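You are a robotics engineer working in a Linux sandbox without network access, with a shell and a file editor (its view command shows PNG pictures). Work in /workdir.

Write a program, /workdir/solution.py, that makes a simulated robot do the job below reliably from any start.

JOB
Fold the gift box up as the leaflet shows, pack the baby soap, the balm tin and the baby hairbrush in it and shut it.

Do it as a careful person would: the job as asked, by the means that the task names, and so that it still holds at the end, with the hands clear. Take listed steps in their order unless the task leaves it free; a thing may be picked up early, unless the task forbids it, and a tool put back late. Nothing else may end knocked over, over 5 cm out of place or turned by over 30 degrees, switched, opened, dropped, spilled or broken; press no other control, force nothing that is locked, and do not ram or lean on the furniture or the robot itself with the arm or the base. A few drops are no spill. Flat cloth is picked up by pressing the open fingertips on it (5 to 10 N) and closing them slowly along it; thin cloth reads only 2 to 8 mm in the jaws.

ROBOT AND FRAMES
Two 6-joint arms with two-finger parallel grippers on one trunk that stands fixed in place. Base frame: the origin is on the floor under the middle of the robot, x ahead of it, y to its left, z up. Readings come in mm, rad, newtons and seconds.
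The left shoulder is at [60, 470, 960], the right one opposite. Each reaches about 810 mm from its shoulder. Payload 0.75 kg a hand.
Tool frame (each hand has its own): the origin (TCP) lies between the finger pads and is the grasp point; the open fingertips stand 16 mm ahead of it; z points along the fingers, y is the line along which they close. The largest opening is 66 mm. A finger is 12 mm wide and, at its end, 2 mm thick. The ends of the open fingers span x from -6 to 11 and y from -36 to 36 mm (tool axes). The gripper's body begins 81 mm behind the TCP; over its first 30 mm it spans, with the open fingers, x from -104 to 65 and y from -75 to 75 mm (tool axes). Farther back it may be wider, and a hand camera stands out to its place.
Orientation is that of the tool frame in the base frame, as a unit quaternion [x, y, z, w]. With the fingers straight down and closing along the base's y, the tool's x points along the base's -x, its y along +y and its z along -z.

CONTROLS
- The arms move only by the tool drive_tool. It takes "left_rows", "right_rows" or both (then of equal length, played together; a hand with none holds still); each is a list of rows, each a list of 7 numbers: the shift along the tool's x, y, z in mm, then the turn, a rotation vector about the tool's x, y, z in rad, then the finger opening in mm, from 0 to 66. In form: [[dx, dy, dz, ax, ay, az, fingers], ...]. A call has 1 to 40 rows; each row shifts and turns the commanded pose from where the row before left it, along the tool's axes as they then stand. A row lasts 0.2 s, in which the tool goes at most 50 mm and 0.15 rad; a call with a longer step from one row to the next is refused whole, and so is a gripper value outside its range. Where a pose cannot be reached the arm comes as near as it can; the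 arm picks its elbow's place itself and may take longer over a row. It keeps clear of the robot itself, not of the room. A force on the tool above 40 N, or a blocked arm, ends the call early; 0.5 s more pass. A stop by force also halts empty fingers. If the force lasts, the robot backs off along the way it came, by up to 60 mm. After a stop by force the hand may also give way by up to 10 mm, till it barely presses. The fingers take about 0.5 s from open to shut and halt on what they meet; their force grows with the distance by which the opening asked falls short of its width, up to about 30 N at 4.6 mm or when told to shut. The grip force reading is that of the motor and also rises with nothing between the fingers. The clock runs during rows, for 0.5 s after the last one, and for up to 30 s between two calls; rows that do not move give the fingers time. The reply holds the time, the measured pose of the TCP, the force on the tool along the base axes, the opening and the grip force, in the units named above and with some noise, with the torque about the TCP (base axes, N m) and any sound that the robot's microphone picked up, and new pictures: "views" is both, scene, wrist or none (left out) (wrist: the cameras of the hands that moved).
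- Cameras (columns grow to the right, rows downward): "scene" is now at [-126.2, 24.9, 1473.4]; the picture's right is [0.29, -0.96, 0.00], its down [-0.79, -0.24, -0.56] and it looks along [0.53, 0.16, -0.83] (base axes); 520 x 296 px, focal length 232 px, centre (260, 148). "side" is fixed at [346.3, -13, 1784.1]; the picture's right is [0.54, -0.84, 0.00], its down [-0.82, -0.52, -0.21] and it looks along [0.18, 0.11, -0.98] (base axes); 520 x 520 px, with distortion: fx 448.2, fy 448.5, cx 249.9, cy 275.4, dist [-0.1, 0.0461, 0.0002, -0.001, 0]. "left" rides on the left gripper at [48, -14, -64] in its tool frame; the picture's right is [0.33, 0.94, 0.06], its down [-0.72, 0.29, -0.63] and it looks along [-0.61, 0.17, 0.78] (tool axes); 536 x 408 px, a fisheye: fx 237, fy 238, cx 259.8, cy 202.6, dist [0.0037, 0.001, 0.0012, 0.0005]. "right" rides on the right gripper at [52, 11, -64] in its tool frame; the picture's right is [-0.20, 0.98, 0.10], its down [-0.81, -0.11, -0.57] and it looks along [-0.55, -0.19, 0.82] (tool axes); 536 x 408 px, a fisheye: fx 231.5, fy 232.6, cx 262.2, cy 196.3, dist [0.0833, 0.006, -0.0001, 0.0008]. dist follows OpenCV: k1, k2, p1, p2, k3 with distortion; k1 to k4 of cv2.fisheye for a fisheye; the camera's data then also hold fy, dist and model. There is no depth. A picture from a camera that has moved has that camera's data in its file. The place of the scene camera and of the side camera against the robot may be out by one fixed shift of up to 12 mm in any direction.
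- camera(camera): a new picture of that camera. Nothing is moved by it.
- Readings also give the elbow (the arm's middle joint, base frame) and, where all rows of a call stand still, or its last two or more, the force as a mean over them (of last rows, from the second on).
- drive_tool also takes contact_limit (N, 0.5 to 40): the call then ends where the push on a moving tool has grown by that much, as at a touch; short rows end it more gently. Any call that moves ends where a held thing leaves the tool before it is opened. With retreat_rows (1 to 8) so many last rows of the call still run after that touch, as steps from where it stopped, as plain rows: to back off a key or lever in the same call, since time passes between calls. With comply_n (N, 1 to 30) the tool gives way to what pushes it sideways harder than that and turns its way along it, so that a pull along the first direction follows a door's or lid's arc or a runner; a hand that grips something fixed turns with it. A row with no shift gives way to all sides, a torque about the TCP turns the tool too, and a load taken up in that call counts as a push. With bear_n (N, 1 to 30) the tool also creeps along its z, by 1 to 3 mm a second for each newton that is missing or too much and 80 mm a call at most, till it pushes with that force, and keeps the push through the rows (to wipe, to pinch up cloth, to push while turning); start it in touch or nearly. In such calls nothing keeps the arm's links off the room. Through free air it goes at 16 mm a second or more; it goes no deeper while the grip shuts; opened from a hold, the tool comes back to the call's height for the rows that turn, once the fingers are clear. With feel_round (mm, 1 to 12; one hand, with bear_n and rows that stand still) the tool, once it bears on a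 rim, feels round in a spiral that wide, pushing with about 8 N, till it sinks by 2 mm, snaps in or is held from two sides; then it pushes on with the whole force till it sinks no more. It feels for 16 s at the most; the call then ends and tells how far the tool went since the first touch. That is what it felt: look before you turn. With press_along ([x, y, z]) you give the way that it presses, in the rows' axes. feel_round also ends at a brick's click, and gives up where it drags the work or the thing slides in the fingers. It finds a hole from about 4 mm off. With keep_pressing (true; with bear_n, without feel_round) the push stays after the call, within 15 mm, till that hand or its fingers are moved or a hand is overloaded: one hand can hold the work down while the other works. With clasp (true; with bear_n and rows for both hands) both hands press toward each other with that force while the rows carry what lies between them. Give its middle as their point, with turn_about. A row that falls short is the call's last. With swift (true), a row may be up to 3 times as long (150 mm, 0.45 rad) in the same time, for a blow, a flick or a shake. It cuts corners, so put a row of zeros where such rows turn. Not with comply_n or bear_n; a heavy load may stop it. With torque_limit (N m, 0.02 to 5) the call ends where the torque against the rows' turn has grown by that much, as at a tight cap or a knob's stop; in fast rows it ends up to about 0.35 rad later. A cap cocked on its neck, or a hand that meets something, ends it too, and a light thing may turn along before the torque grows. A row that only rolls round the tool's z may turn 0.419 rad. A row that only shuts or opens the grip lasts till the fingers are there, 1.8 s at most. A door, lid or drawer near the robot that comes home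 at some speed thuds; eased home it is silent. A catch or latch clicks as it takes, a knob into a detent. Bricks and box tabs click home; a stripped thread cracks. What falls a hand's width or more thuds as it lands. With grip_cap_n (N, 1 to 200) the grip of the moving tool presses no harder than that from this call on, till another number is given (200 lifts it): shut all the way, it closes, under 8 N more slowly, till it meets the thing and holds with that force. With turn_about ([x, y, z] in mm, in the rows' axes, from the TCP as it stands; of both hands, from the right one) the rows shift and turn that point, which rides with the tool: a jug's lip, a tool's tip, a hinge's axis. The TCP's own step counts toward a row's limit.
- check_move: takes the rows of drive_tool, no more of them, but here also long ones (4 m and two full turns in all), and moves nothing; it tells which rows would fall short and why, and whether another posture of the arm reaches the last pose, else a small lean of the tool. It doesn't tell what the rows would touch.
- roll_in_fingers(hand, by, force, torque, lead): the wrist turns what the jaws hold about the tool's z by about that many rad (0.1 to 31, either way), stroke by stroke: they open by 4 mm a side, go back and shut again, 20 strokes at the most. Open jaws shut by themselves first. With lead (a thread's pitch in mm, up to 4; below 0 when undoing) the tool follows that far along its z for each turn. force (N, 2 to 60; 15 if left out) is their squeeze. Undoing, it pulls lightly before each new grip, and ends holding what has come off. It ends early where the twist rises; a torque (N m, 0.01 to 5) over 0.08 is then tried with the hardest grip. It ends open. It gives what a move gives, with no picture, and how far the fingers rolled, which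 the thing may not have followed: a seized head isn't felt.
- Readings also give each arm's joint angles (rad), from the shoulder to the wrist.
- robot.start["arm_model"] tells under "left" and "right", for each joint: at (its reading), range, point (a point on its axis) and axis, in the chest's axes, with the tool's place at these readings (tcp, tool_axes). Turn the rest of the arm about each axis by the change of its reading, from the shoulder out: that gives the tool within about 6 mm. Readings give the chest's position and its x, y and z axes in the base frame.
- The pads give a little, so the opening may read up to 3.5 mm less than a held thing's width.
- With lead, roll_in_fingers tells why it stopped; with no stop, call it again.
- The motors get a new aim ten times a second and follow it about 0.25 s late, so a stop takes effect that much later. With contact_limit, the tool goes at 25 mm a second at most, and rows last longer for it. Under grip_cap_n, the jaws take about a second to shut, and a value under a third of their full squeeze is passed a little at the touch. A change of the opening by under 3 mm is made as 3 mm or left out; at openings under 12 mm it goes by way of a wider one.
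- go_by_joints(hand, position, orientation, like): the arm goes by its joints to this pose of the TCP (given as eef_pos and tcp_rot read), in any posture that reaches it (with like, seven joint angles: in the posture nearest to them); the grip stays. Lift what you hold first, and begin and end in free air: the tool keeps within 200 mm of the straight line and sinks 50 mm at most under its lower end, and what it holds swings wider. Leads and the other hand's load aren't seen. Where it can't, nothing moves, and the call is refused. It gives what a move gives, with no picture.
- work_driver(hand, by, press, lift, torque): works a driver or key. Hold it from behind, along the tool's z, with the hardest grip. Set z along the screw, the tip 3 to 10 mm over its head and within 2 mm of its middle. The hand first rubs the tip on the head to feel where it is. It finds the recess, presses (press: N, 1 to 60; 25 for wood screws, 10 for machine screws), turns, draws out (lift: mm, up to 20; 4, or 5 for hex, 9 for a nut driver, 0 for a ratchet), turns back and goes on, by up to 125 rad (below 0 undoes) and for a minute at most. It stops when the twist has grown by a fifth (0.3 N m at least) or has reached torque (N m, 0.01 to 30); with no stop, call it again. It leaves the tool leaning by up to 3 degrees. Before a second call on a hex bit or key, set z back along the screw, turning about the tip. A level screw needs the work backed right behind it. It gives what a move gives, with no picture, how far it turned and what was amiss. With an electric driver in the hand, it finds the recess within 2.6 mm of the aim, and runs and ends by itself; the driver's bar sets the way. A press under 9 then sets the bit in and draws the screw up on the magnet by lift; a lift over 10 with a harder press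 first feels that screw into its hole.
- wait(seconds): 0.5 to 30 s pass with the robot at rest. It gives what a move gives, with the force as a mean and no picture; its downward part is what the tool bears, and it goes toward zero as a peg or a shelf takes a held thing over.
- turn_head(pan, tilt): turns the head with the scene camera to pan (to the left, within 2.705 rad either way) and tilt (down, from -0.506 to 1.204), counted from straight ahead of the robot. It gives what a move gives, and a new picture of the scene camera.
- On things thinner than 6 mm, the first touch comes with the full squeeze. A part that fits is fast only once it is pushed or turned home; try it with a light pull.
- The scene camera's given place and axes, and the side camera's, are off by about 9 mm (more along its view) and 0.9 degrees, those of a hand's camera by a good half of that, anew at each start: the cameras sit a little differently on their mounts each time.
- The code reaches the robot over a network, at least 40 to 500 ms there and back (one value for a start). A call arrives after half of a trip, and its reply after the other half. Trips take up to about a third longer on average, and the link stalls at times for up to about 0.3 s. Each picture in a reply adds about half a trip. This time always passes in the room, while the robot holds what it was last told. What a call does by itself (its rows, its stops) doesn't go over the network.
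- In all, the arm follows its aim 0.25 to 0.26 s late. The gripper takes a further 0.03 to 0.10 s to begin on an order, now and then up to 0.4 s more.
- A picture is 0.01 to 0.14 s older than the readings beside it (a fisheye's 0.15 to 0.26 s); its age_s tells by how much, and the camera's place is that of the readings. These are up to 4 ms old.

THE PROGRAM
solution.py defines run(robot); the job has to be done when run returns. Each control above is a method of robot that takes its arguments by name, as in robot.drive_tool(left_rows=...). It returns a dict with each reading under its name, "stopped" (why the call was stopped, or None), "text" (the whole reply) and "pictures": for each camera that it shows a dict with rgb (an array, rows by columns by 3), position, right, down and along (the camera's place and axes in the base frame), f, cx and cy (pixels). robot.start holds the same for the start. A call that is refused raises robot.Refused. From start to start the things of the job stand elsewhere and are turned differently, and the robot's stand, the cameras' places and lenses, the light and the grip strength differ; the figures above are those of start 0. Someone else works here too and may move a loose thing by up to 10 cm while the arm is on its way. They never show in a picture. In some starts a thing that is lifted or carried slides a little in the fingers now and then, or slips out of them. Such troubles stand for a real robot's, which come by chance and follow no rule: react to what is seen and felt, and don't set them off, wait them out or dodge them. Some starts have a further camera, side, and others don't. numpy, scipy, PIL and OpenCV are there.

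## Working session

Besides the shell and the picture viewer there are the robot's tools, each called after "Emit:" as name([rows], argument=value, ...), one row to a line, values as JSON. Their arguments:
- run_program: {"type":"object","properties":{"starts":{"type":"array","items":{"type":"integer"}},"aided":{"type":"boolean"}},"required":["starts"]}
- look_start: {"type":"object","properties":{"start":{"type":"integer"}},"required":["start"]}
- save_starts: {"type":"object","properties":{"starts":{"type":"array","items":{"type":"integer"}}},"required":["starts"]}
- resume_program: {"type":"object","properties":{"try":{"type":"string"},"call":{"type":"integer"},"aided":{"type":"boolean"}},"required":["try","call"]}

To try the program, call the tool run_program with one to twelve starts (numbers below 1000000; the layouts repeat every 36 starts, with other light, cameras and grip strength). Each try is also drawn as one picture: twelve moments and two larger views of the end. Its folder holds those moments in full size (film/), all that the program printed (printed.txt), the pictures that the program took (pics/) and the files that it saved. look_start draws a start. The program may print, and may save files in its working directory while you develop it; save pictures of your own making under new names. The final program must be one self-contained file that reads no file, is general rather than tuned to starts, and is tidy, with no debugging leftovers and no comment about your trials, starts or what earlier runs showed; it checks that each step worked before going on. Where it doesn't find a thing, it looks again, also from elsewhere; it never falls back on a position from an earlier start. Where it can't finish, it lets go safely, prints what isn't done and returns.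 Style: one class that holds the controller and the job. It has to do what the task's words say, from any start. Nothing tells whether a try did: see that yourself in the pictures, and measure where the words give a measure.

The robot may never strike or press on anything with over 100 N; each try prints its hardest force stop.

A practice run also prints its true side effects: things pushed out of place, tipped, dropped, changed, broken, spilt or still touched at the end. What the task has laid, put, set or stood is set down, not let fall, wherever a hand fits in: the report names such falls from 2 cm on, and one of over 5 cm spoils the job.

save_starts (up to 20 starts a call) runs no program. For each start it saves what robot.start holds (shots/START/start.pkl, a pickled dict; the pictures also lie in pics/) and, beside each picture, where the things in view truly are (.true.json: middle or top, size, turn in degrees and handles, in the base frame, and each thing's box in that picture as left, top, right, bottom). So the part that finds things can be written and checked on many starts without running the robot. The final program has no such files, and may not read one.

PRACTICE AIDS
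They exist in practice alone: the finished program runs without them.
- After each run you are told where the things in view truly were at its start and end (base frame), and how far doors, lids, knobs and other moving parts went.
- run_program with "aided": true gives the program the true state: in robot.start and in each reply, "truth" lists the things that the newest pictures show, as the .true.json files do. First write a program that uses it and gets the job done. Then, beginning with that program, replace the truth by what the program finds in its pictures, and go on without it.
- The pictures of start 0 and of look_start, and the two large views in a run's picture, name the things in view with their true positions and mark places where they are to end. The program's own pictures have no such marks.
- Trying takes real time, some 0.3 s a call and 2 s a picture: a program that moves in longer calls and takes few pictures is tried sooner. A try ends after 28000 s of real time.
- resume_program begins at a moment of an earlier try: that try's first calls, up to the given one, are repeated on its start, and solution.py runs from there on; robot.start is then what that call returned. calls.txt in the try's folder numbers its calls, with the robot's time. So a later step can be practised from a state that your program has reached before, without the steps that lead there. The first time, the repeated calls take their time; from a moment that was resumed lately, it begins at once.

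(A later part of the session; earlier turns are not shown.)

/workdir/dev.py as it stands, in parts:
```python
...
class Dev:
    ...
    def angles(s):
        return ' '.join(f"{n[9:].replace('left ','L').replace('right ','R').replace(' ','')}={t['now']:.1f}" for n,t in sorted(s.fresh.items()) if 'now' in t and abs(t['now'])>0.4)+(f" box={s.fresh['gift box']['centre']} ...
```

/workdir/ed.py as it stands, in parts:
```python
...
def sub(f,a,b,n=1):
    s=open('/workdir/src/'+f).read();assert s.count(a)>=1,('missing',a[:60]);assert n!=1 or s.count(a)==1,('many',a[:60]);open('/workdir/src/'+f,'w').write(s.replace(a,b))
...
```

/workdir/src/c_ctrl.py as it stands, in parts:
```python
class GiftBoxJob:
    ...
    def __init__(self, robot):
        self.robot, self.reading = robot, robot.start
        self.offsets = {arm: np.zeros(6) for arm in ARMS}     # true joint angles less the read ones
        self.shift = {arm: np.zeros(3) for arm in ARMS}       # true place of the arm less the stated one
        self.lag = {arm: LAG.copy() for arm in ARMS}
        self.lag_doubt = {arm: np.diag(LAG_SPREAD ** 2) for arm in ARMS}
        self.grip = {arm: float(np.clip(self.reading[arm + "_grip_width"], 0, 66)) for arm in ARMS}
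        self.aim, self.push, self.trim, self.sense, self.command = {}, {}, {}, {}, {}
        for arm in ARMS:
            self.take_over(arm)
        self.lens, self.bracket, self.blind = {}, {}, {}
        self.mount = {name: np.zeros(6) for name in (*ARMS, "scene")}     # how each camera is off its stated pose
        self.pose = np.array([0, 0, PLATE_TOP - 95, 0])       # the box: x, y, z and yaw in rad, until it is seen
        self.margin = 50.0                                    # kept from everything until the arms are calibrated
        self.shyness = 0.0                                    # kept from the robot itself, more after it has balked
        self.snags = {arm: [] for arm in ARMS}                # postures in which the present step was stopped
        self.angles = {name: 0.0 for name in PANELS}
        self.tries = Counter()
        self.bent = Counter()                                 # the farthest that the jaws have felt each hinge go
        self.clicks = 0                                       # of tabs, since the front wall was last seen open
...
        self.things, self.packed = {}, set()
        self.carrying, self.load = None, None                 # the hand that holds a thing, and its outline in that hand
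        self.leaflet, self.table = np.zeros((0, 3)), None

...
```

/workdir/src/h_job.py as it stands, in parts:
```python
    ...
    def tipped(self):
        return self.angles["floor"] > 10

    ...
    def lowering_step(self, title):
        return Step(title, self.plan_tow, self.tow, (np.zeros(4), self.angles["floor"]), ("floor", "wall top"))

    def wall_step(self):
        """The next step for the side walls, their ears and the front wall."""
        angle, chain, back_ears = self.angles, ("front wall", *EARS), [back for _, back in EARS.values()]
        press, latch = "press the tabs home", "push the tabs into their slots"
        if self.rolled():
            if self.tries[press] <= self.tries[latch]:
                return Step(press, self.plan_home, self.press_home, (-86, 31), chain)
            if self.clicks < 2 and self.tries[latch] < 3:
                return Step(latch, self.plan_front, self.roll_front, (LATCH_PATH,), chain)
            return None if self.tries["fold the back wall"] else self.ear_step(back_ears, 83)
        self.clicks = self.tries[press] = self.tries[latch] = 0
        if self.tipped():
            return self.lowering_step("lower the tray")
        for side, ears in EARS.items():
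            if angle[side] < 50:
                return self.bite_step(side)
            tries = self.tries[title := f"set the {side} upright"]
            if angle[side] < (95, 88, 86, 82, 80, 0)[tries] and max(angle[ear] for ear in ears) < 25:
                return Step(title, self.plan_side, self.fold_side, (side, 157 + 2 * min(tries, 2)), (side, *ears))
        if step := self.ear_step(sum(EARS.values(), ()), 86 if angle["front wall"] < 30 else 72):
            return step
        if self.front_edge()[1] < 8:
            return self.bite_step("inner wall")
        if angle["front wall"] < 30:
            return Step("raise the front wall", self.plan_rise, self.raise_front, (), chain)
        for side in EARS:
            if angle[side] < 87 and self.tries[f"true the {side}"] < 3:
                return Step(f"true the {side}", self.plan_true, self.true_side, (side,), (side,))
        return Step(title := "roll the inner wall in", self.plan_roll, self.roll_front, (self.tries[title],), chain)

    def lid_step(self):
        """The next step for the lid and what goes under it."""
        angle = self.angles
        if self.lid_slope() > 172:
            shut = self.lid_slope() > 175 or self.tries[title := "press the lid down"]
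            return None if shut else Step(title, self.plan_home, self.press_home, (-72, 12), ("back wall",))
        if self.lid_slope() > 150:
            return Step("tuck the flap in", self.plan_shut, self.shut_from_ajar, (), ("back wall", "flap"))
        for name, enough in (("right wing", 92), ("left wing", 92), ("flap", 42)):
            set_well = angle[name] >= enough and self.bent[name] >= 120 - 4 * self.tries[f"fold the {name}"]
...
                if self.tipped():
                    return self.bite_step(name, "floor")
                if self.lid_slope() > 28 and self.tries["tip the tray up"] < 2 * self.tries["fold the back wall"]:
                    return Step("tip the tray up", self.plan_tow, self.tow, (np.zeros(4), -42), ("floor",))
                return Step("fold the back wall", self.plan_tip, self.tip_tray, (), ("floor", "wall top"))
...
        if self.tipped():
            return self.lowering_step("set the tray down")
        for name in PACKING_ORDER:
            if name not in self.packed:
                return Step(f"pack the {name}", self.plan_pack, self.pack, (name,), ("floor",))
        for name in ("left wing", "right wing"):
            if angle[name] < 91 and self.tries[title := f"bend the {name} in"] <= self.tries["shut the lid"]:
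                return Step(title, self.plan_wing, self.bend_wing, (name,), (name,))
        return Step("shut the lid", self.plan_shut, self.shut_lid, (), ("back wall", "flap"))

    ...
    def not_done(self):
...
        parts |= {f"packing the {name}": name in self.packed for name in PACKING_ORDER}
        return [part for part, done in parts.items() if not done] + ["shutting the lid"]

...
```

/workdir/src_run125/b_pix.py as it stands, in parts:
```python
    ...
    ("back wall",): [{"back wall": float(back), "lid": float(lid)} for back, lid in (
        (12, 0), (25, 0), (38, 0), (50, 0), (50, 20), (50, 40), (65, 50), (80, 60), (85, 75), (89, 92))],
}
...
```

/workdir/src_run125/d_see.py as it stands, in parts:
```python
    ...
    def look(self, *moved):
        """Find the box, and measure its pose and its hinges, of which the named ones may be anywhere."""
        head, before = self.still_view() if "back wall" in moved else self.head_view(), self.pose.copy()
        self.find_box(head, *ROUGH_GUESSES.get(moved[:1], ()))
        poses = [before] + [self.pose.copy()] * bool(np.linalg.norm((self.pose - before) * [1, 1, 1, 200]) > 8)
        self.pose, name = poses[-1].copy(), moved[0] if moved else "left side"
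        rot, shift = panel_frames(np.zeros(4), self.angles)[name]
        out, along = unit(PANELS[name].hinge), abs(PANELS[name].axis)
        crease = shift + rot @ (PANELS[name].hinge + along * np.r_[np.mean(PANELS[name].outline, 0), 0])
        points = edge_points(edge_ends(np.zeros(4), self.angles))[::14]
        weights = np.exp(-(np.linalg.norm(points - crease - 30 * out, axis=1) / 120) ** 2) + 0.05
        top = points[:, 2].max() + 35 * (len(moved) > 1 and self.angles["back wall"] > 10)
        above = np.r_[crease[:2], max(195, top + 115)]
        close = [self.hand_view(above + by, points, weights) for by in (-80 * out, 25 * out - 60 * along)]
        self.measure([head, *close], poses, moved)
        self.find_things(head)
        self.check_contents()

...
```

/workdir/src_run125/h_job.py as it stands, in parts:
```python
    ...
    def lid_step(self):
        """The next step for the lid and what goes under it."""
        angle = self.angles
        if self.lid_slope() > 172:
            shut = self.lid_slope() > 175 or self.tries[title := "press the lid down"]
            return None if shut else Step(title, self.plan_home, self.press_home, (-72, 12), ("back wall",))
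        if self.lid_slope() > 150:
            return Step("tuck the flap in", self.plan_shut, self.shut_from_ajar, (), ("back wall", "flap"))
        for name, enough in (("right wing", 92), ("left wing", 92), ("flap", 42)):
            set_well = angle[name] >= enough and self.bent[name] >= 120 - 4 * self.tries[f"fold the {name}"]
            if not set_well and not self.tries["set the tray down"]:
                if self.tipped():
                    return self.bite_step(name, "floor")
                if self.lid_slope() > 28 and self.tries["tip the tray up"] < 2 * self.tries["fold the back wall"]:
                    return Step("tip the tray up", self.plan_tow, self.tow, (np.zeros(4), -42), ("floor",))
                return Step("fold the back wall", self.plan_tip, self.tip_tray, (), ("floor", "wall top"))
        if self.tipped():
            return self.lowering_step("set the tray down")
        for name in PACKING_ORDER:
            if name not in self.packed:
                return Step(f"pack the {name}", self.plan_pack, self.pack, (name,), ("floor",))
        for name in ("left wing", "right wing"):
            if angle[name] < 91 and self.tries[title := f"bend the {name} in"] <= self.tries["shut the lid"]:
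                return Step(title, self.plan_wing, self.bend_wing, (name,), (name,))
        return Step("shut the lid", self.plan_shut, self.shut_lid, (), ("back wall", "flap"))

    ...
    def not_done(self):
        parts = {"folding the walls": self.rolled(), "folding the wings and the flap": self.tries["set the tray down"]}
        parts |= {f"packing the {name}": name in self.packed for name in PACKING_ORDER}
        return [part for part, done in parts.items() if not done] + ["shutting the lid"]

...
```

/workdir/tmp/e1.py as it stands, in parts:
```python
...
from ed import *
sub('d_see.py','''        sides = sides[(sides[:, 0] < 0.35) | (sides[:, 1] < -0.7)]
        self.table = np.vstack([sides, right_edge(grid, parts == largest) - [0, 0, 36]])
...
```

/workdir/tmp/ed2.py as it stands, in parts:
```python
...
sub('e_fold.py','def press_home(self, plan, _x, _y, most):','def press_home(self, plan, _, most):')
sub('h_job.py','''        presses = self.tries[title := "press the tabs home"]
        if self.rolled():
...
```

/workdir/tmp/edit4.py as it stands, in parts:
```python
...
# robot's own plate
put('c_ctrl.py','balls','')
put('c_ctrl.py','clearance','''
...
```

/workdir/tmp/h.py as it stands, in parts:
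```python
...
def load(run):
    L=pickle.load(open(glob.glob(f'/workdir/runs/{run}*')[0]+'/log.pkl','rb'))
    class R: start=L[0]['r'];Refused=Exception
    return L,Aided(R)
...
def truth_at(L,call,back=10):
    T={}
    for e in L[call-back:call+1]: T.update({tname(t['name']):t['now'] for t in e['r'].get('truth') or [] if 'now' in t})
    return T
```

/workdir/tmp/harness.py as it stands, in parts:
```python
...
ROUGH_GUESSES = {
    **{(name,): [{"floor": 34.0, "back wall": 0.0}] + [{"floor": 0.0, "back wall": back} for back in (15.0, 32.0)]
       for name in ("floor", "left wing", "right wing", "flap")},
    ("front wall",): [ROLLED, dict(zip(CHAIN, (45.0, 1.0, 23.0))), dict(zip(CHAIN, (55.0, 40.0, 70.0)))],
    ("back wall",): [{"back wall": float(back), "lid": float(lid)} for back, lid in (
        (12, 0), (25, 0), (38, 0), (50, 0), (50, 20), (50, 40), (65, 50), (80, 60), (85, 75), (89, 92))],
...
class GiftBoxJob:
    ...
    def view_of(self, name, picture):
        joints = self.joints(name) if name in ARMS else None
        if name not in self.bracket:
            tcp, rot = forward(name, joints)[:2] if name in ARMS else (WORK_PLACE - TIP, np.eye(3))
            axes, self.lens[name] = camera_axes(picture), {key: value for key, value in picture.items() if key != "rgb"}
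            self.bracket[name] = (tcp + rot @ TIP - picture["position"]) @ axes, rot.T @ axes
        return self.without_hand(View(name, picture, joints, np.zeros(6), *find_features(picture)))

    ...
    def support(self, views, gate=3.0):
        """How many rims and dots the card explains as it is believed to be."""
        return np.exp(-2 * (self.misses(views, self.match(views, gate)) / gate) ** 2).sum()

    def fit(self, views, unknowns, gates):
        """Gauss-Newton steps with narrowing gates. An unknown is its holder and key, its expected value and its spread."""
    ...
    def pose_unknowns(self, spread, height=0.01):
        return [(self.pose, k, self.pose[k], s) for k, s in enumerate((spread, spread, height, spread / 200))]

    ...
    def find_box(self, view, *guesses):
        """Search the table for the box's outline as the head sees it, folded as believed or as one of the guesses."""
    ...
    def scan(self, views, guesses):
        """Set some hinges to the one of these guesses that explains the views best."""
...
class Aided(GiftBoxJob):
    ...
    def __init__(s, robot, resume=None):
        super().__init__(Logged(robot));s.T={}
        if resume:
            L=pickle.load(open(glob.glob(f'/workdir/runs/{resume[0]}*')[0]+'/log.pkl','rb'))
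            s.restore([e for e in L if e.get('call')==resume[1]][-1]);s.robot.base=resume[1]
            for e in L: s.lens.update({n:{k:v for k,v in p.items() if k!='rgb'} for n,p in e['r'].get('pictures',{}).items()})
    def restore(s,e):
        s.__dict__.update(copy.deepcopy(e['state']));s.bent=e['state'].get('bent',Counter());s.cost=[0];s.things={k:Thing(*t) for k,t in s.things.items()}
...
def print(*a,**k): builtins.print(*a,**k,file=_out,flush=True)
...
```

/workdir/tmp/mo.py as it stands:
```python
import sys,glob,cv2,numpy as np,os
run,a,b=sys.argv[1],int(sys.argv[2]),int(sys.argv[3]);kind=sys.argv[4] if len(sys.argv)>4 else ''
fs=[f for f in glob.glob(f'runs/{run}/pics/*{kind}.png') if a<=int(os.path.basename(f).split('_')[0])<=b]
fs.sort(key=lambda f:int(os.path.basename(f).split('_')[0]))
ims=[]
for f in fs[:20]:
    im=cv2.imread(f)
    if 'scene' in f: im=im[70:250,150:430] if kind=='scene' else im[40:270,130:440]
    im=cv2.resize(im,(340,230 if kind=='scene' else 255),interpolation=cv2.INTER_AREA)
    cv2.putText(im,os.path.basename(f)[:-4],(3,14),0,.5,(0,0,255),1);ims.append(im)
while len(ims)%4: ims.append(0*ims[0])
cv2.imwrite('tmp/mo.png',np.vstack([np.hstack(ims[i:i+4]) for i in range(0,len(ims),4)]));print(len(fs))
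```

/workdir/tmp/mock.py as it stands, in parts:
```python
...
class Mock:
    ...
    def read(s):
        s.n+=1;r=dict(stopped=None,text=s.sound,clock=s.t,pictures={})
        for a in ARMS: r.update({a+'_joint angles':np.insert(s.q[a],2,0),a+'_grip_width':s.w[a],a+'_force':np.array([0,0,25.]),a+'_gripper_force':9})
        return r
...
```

```bash
cd /workdir && export OMP_NUM_THREADS=1 && cat > tmp/e126.py <<'E'
import sys;sys.path.insert(0,'/workdir')
from ed import *
sub('h_job.py','''            if not set_well and not self.tries["set the tray down"]:''','''            if not set_well and not self.lid_folded:''')
sub('h_job.py','''        if self.tipped():
            return self.lowering_step("set the tray down")''','''        self.lid_folded = True
        if self.tipped():
            return self.lowering_step("set the tray down")''')
sub('h_job.py','''"folding the wings and the flap": self.tries["set the tray down"]}''','''"folding the wings and the flap": self.lid_folded}''')
sub('c_ctrl.py','''        self.things, self.packed = {}, set()
''','''        self.lid_folded = False                               # whether its wings and its flap have been done
        self.things, self.packed = {}, set()
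''')
E
python tmp/e126.py; grep -n lid_folded src/*.py; cat src/[a-h]_*.py src/aid.py x.py > tmp/harness.py; ls runs/125_start375*/pics | grep -E '^15(2|3)' | tr '\n' ' '; sed -n 160,170p src/b_pix.py; python tmp/mo.py $(basename runs/125_start375*) 1527 1550
```

```text
src/c_ctrl.py:25:        self.lid_folded = False                               # whether its wings and its flap have been done
src/h_job.py:125:            if not set_well and not self.lid_folded:
src/h_job.py:131:        self.lid_folded = True
src/h_job.py:162:        parts = {"folding the walls": self.rolled(), "folding the wings and the flap": self.lid_folded}
1520_left.json 1520_left.png 1521_scene.json 1521_scene.png 1523_right.json 1523_right.png 1524_scene.json 1524_scene.png 1526_right.json 1526_right.png 1527_scene.json 1527_scene.png 1531_right.json 1531_right.png 1532_scene.json 1532_scene.png 1534_left.json 1534_left.png 1535_scene.json 1535_scene.png 1537_left.json 1537_left.png 1538_scene.json 1538_scene.png     return np.vstack(points), np.vstack(normals)


SLOTS = np.array([(side * x, -84.3, 0) for side in (-1, 1) for x in range(29, 67, 3)])
NUDGE = (0.5, 0.5, 0.5, 0.002, 0.002, 0.002)
# How a hinge, or a chain of hinges, may stand after it was worked on.
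CHAIN = ("front wall", "wall top", "inner wall")
ROLLED = dict.fromkeys(CHAIN, 90.0)
TRAY = dict.fromkeys((*CHAIN, *FRONT, *EARS), 90.0)
GUESSES = {name: [{name: angle} for angle in np.arange(-60.0 if "ear" in name else 0.0, 121, 2.5)] for name in PANELS}
GUESSES["front wall"] = [ROLLED] + [
15
```

View /workdir/tmp/mo.png

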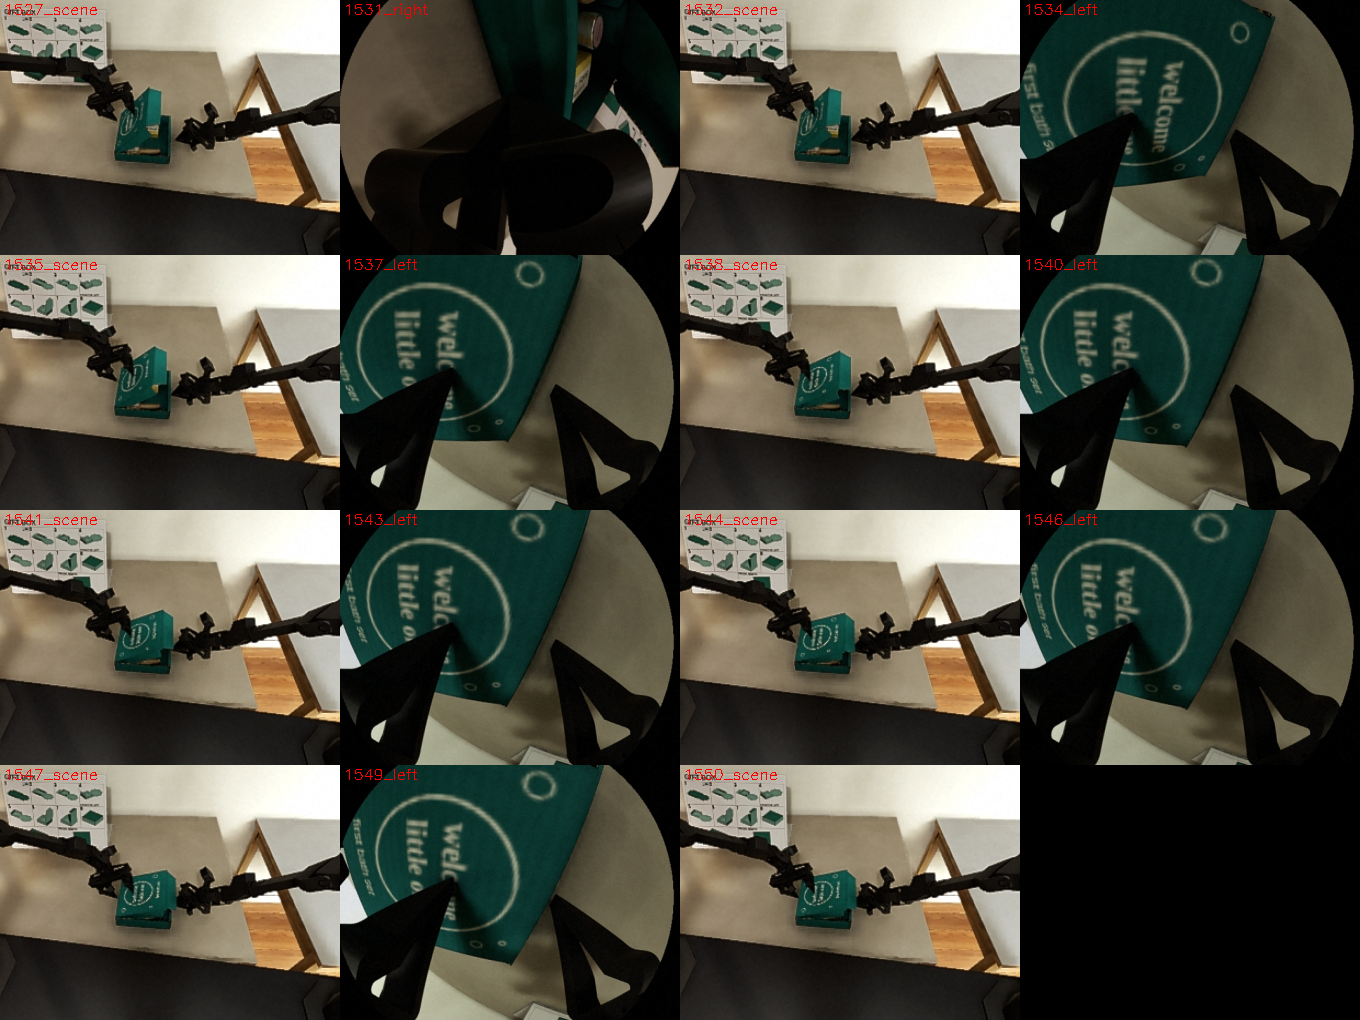

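```bash
cd /workdir && ls runs/125_start375*/pics | grep png | sort -n | awk -F_ '$1>1550' | tr '\n' ' ' | sed 's/.png//g'; python tmp/mo.py $(basename runs/125_start375*) 1558 1590
```

```text
1552_right 1553_scene 1555_right 1556_scene 1558_right 1559_scene 1561_left 1562_scene 1564_right 1565_scene 1567_left 1568_scene 1570_left 1571_scene 1573_left 1574_scene 1578_scene 1581_scene 1585_left 1588_left 1594_scene 1597_right 1601_left 1612_scene 1615_right 1618_right 1623_scene 1626_right 1630_right 1641_scene 1644_right 1647_right 1658_scene 1661_right 1664_right 1669_scene 1672_right 1675_right 1687_scene 1690_right 1693_right 1702_scene 1705_right 1708_right 1713_scene 1716_right 1719_right 16
```

View /workdir/tmp/mo.png

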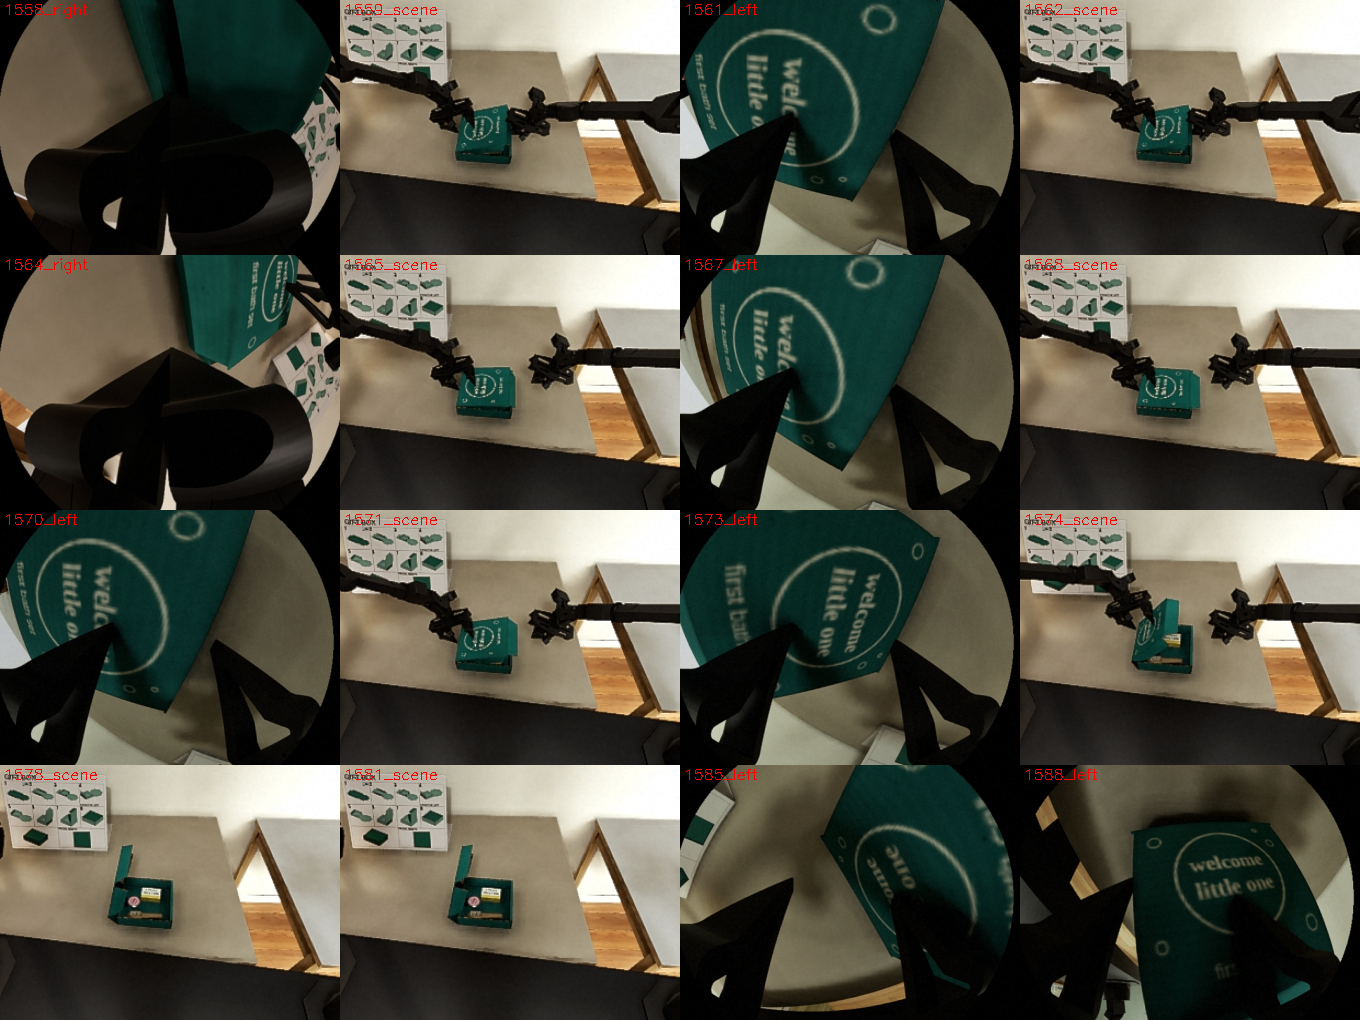

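```bash
cd /workdir && export OMP_NUM_THREADS=1 && cat > tmp/aj3.py <<'E'
exec(open('/workdir/tmp/h.py').read())
import os,json
def pics_of(run,L):
    d=glob.glob(f'/workdir/runs/{run}*')[0]+'/pics'
    fs=sorted([f for f in os.listdir(d) if f.endswith('png') and int(f.split('_')[0])>0],key=lambda f:int(f.split('_')[0]))
    calls=[i for i,e in enumerate(L) if i and e['r'].get('pictures')]
    return d,fs,calls
for run in sys.argv[1:]:
    L,j=load(run)
    d,fs,calls=pics_of(run,L)
    m=dict(zip(calls[::-1],fs[::-1]))
    for i,e in enumerate(L):
        if e.get('moved',())[:1]==('back wall',):
            prev=[x for x in L[:i] if 'state' in x][-1]
            c=[k for k in calls if k<i and 'scene' in L[k]['r']['pictures']][-1]
            if c not in m or 'scene' not in m[c]: print(run,i,'no picture');continue
            p=dict(L[c]['r']['pictures']['scene']);p['rgb']=np.array(Image.open(d+'/'+m[c]).convert('RGB'))
            T=truth_at(L,c,0);out=[]
            base=ROUGH_GUESSES[('back wall',)]
            for G in (base,base+[{'back wall':52.,'lid':50.}]):
                j.restore(prev);v=j.view_of('scene',p);j.find_box(v,*G)
                out.append((j.angles['back wall'],j.angles['lid'],round(j.support([v]))))
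            sup=[]
            for g in G:
                j.restore(prev);j.angles|=g;j.fit([v],j.pose_unknowns(30),(8,5,3,2,2));sup.append(round(j.support([v])))
            print(run,i,m[c],'true',T.get('back wall'),T.get('lid'),out,sup)
E
python tmp/aj3.py 125_start375 125_start368 125_start369 125_start371 125_start373 125_start370 125_start376 125_start379 2>&1 | tail -20
```

```text
125_start375 1537 1581_scene.png true 51.5 50.1 [(89.0, 92.0, 41), (89.0, 92.0, 41)] [42, 42, 43, 45, 46, 46, 45, 30, 28, 41, 72]
125_start368 1273 1319_scene.png true None 44.7 [(65.0, 50.0, 32), (52.0, 50.0, 42)] [34, 34, 35, 36, 37, 49, 32, 25, 24, 34, 44]
125_start368 1361 1406_scene.png true None None [(89.0, 92.0, 39), (89.0, 92.0, 39)] [33, 32, 32, 33, 33, 32, 27, 31, 32, 39, 31]
125_start369 1178 1221_scene.png true None 44.7 [(65.0, 50.0, 24), (52.0, 50.0, 43)] [39, 40, 41, 42, 43, 59, 36, 29, 27, 38, 43]
125_start369 1270 1311_scene.png true None None [(89.0, 92.0, 49), (89.0, 92.0, 49)] [41, 41, 41, 41, 41, 40, 34, 38, 39, 49, 38]
125_start371 1312 1356_scene.png true None None [(65.0, 50.0, 41), (65.0, 50.0, 41)] [45, 45, 48, 48, 48, 49, 42, 33, 31, 45, 71]
125_start371 1399 1444_scene.png true None None [(89.0, 92.0, 49), (89.0, 92.0, 49)] [47, 47, 46, 46, 46, 46, 39, 43, 37, 49, 45]
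125_start373 1327 1373_scene.png true None None [(65.0, 50.0, 33), (65.0, 50.0, 33)] [31, 31, 32, 32, 32, 46, 33, 25, 25, 31, 44]
125_start373 1415 1461_scene.png true None None [(89.0, 92.0, 41), (89.0, 92.0, 41)] [34, 34, 34, 34, 34, 33, 28, 31, 33, 41, 30]
125_start370 1326 1370_scene.png true None None [(89.0, 92.0, 51), (89.0, 92.0, 51)] [39, 39, 39, 39, 39, 39, 33, 47, 46, 51, 35]
125_start370 1372 1416_scene.png true None None [(89.0, 92.0, 61), (89.0, 92.0, 61)] [49, 49, 49, 49, 49, 49, 40, 45, 50, 61, 45]
125_start376 1282 1326_scene.png true None None [(89.0, 92.0, 45), (89.0, 92.0, 45)] [36, 35, 35, 35, 35, 33, 29, 36, 41, 45, 29]
125_start376 1343 1387_scene.png true None None [(89.0, 92.0, 53), (89.0, 92.0, 53)] [45, 44, 43, 43, 43, 41, 32, 37, 39, 53, 36]
125_start379 1197 1243_scene.png true None None [(89.0, 92.0, 50), (89.0, 92.0, 50)] [40, 40, 40, 39, 39, 38, 32, 38, 36, 50, 36]
```

```bash
cd /workdir && export OMP_NUM_THREADS=1 && python - <<'E'
s=open('/workdir/tmp/aj3.py').read()
a=s.index("            for G in (base"); 
s=s[:a]+'''            G=base+[{'back wall':52.,'lid':50.}]
            j.restore(prev);v=j.view_of('scene',p);j.find_box(v,*G);out=[(j.angles['back wall'],j.angles['lid'])];sup=[]
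            for g in G:
                j.angles|=g;sup.append(round(j.support([v])))
            j.scan([v],G);out.append((j.angles['back wall'],j.angles['lid']))
            T=truth_at(L,i,12)
            print(run,i,'true',T.get('back wall'),T.get('lid'),out,tuple(G[int(np.argmax(sup))].values()),sup)
'''
open('/workdir/tmp/aj4.py','w').write(s)
E
python tmp/aj4.py $(ls runs | grep -E '^12[45]_') 2>&1 | tail -40
```

```text
124_start341 1305 true 86.2 80.6 [(89.0, 92.0), (89.0, 92.0)] (89.0, 92.0) [31, 31, 32, 31, 32, 32, 26, 32, 36, 37, 29]
124_start341 1320 true 86.2 80.6 [(89.0, 92.0), (89.0, 92.0)] (85.0, 75.0) [32, 32, 33, 32, 34, 34, 26, 32, 40, 38, 30]
124_start341 1335 true 86.2 80.6 [(89.0, 92.0), (89.0, 92.0)] (85.0, 75.0) [32, 32, 33, 32, 34, 32, 26, 32, 40, 39, 30]
124_start341 1350 true 86.2 80.6 [(89.0, 92.0), (89.0, 92.0)] (85.0, 75.0) [32, 32, 33, 32, 34, 32, 26, 32, 40, 39, 30]
124_start341 1365 true 86.2 80.6 [(89.0, 92.0), (85.0, 75.0)] (85.0, 75.0) [31, 31, 32, 31, 32, 33, 26, 32, 39, 37, 29]
124_start341 1381 true 86.2 80.6 [(89.0, 92.0), (89.0, 92.0)] (85.0, 75.0) [32, 32, 33, 32, 34, 34, 26, 32, 40, 39, 30]
124_start341 1396 true 86.2 80.6 [(89.0, 92.0), (85.0, 75.0)] (85.0, 75.0) [31, 31, 31, 31, 32, 32, 26, 32, 39, 37, 29]
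124_start351 1230 true 87.6 94.6 [(89.0, 92.0), (89.0, 92.0)] (89.0, 92.0) [47, 47, 47, 47, 47, 46, 37, 38, 39, 58, 42]
124_start352 1589 true 87.6 94.6 [(89.0, 92.0), (89.0, 92.0)] (89.0, 92.0) [46, 46, 46, 46, 47, 46, 38, 36, 39, 59, 44]
124_start354 1184 true 87.6 94.6 [(89.0, 92.0), (89.0, 92.0)] (89.0, 92.0) [48, 47, 47, 48, 48, 48, 38, 40, 41, 60, 44]
124_start356 1273 true 87.6 94.6 [(89.0, 92.0), (89.0, 92.0)] (89.0, 92.0) [48, 48, 48, 48, 48, 47, 40, 41, 41, 61, 46]
124_start358 1244 true 87.6 94.6 [(89.0, 92.0), (89.0, 92.0)] (89.0, 92.0) [37, 37, 37, 37, 37, 36, 29, 31, 32, 44, 33]
124_start362 1440 true 87.6 94.6 [(89.0, 92.0), (89.0, 92.0)] (89.0, 92.0) [41, 40, 40, 40, 40, 35, 31, 36, 35, 51, 33]
124_start367 1368 true 87.6 94.6 [(89.0, 92.0), (89.0, 92.0)] (89.0, 92.0) [36, 36, 35, 35, 35, 34, 29, 33, 36, 44, 33]
125_start368 1273 true 50.3 44.7 [(52.0, 50.0), (52.0, 50.0)] (52.0, 50.0) [33, 33, 34, 36, 36, 40, 33, 25, 23, 33, 42]
125_start368 1361 true 87.6 94.6 [(89.0, 92.0), (89.0, 92.0)] (89.0, 92.0) [32, 32, 32, 32, 32, 32, 28, 31, 32, 39, 31]
125_start369 1178 true 50.1 44.7 [(52.0, 50.0), (50.0, 40.0)] (50.0, 40.0) [39, 39, 41, 42, 43, 50, 36, 29, 26, 38, 43]
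125_start369 1270 true 87.6 94.6 [(89.0, 92.0), (89.0, 92.0)] (89.0, 92.0) [41, 41, 41, 41, 41, 40, 34, 35, 39, 49, 38]
125_start370 1326 true 86.2 80.6 [(89.0, 92.0), (89.0, 92.0)] (89.0, 92.0) [39, 39, 38, 39, 39, 39, 33, 43, 47, 51, 34]
125_start370 1372 true 87.6 94.6 [(89.0, 92.0), (89.0, 92.0)] (89.0, 92.0) [49, 49, 49, 49, 49, 49, 40, 40, 48, 61, 44]
125_start371 1312 true 51.4 50.0 [(65.0, 50.0), (52.0, 50.0)] (52.0, 50.0) [45, 45, 48, 47, 48, 48, 41, 33, 31, 45, 71]
125_start371 1399 true 87.6 94.6 [(89.0, 92.0), (89.0, 92.0)] (89.0, 92.0) [47, 47, 47, 47, 47, 47, 40, 39, 37, 49, 45]
125_start373 1327 true 50.5 44.4 [(65.0, 50.0), (52.0, 50.0)] (52.0, 50.0) [31, 30, 31, 31, 31, 42, 33, 22, 19, 31, 43]
125_start373 1415 true 87.6 94.6 [(89.0, 92.0), (89.0, 92.0)] (89.0, 92.0) [34, 34, 34, 35, 35, 35, 27, 30, 32, 41, 31]
125_start375 1537 true 52.4 50.7 [(89.0, 92.0), (52.0, 50.0)] (52.0, 50.0) [38, 38, 39, 40, 40, 40, 45, 26, 27, 41, 67]
125_start376 1282 true 86.2 80.6 [(89.0, 92.0), (89.0, 92.0)] (89.0, 92.0) [36, 35, 35, 34, 34, 33, 29, 36, 40, 45, 29]
125_start376 1343 true 87.6 94.6 [(89.0, 92.0), (89.0, 92.0)] (89.0, 92.0) [44, 44, 43, 43, 43, 41, 32, 37, 39, 53, 36]
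125_start379 1197 true 87.6 94.6 [(89.0, 92.0), (89.0, 92.0)] (89.0, 92.0) [40, 40, 39, 39, 39, 38, 32, 35, 36, 50, 36]
```

```bash
cd /workdir && export OMP_NUM_THREADS=1 && cat > tmp/e127.py <<'E'
import sys;sys.path.insert(0,'/workdir')
from ed import *
sub('b_pix.py','(50, 40), (65, 50)','(50, 40), (52, 50), (65, 50)')
sub('d_see.py','''        self.find_box(head, *ROUGH_GUESSES.get(moved[:1], ()))
''','''        self.find_box(head, *(guesses := ROUGH_GUESSES.get(moved[:1], ())))
        if "back wall" in moved:                              # a lid seen edge-on leaves the outline of a shut box
            self.scan([head], guesses)
''')
E
python tmp/e127.py && grep -n '"back wall"' src/h_job.py src/f_slide.py src/g_pack.py | cut -c1-170; grep -n "self.look" src/[a-h]_*.py | cut -c1-150; sh mkf.sh && sh mkf.sh tmp/final.py && python tmp/lint.py; wc solution.py; tail -5 solution.py; grep -nE "open\(|pickle|truth|TODO" solution.py; rm -rf src_run126; cp -r src src_run126; md5sum solution.py
```

```text
src/h_job.py:72:        return self.angles["back wall"] + self.angles["lid"]
src/h_job.py:120:            return None if shut else Step(title, self.plan_home, self.press_home, (-72, 12), ("back wall",))
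src/h_job.py:122:            return Step("tuck the flap in", self.plan_shut, self.shut_from_ajar, (), ("back wall", "flap"))
src/h_job.py:140:        return Step("shut the lid", self.plan_shut, self.shut_lid, (), ("back wall", "flap"))
src/g_pack.py:166:        angles = self.angles | {"floor": 0, "back wall": 0}
src/f_slide.py:128:            self.look(*loose)
src/h_job.py:155:            self.insist(self.look, *step.moved)
unused ['run', '__init__']
  2186  15544 123253 solution.py
            self.attempt(self.park, arm)


def run(robot):
    GiftBoxJob(robot).work()
5743a13fb3f678c7bf3e0485aa6ea5ee  solution.py
```

```bash
cd /workdir && sed -n 108,130p src/f_slide.py
```

```text
        try:
            return step.plan(*step.details)[0]
        except Setback:
            return np.inf
        finally:
            self.pose, self.things = here, things

    def bring_within_reach(self, step):
        """Slide the box where a step is much easier there than here."""
        poses, costs = self.berths()
        best, goal = self.cost_at(self.pose, step) - 14, None
        costs = costs + np.linalg.norm((poses - self.pose) * [1, 1, 0, 200], axis=1) / 40
        for k in np.argsort(costs)[:400]:
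            if costs[k] + 4 >= best:
                break
            if (cost := costs[k] + self.cost_at(poses[k], step)) < best:
                best, goal = cost, poses[k]
        if goal is not None:
            loose = ["floor"] * bool(self.tipped())
            self.slide_box(goal, *loose)
            self.look(*loose)
            if loose and not self.tipped():
                raise Setback("the tray has rocked down")
```

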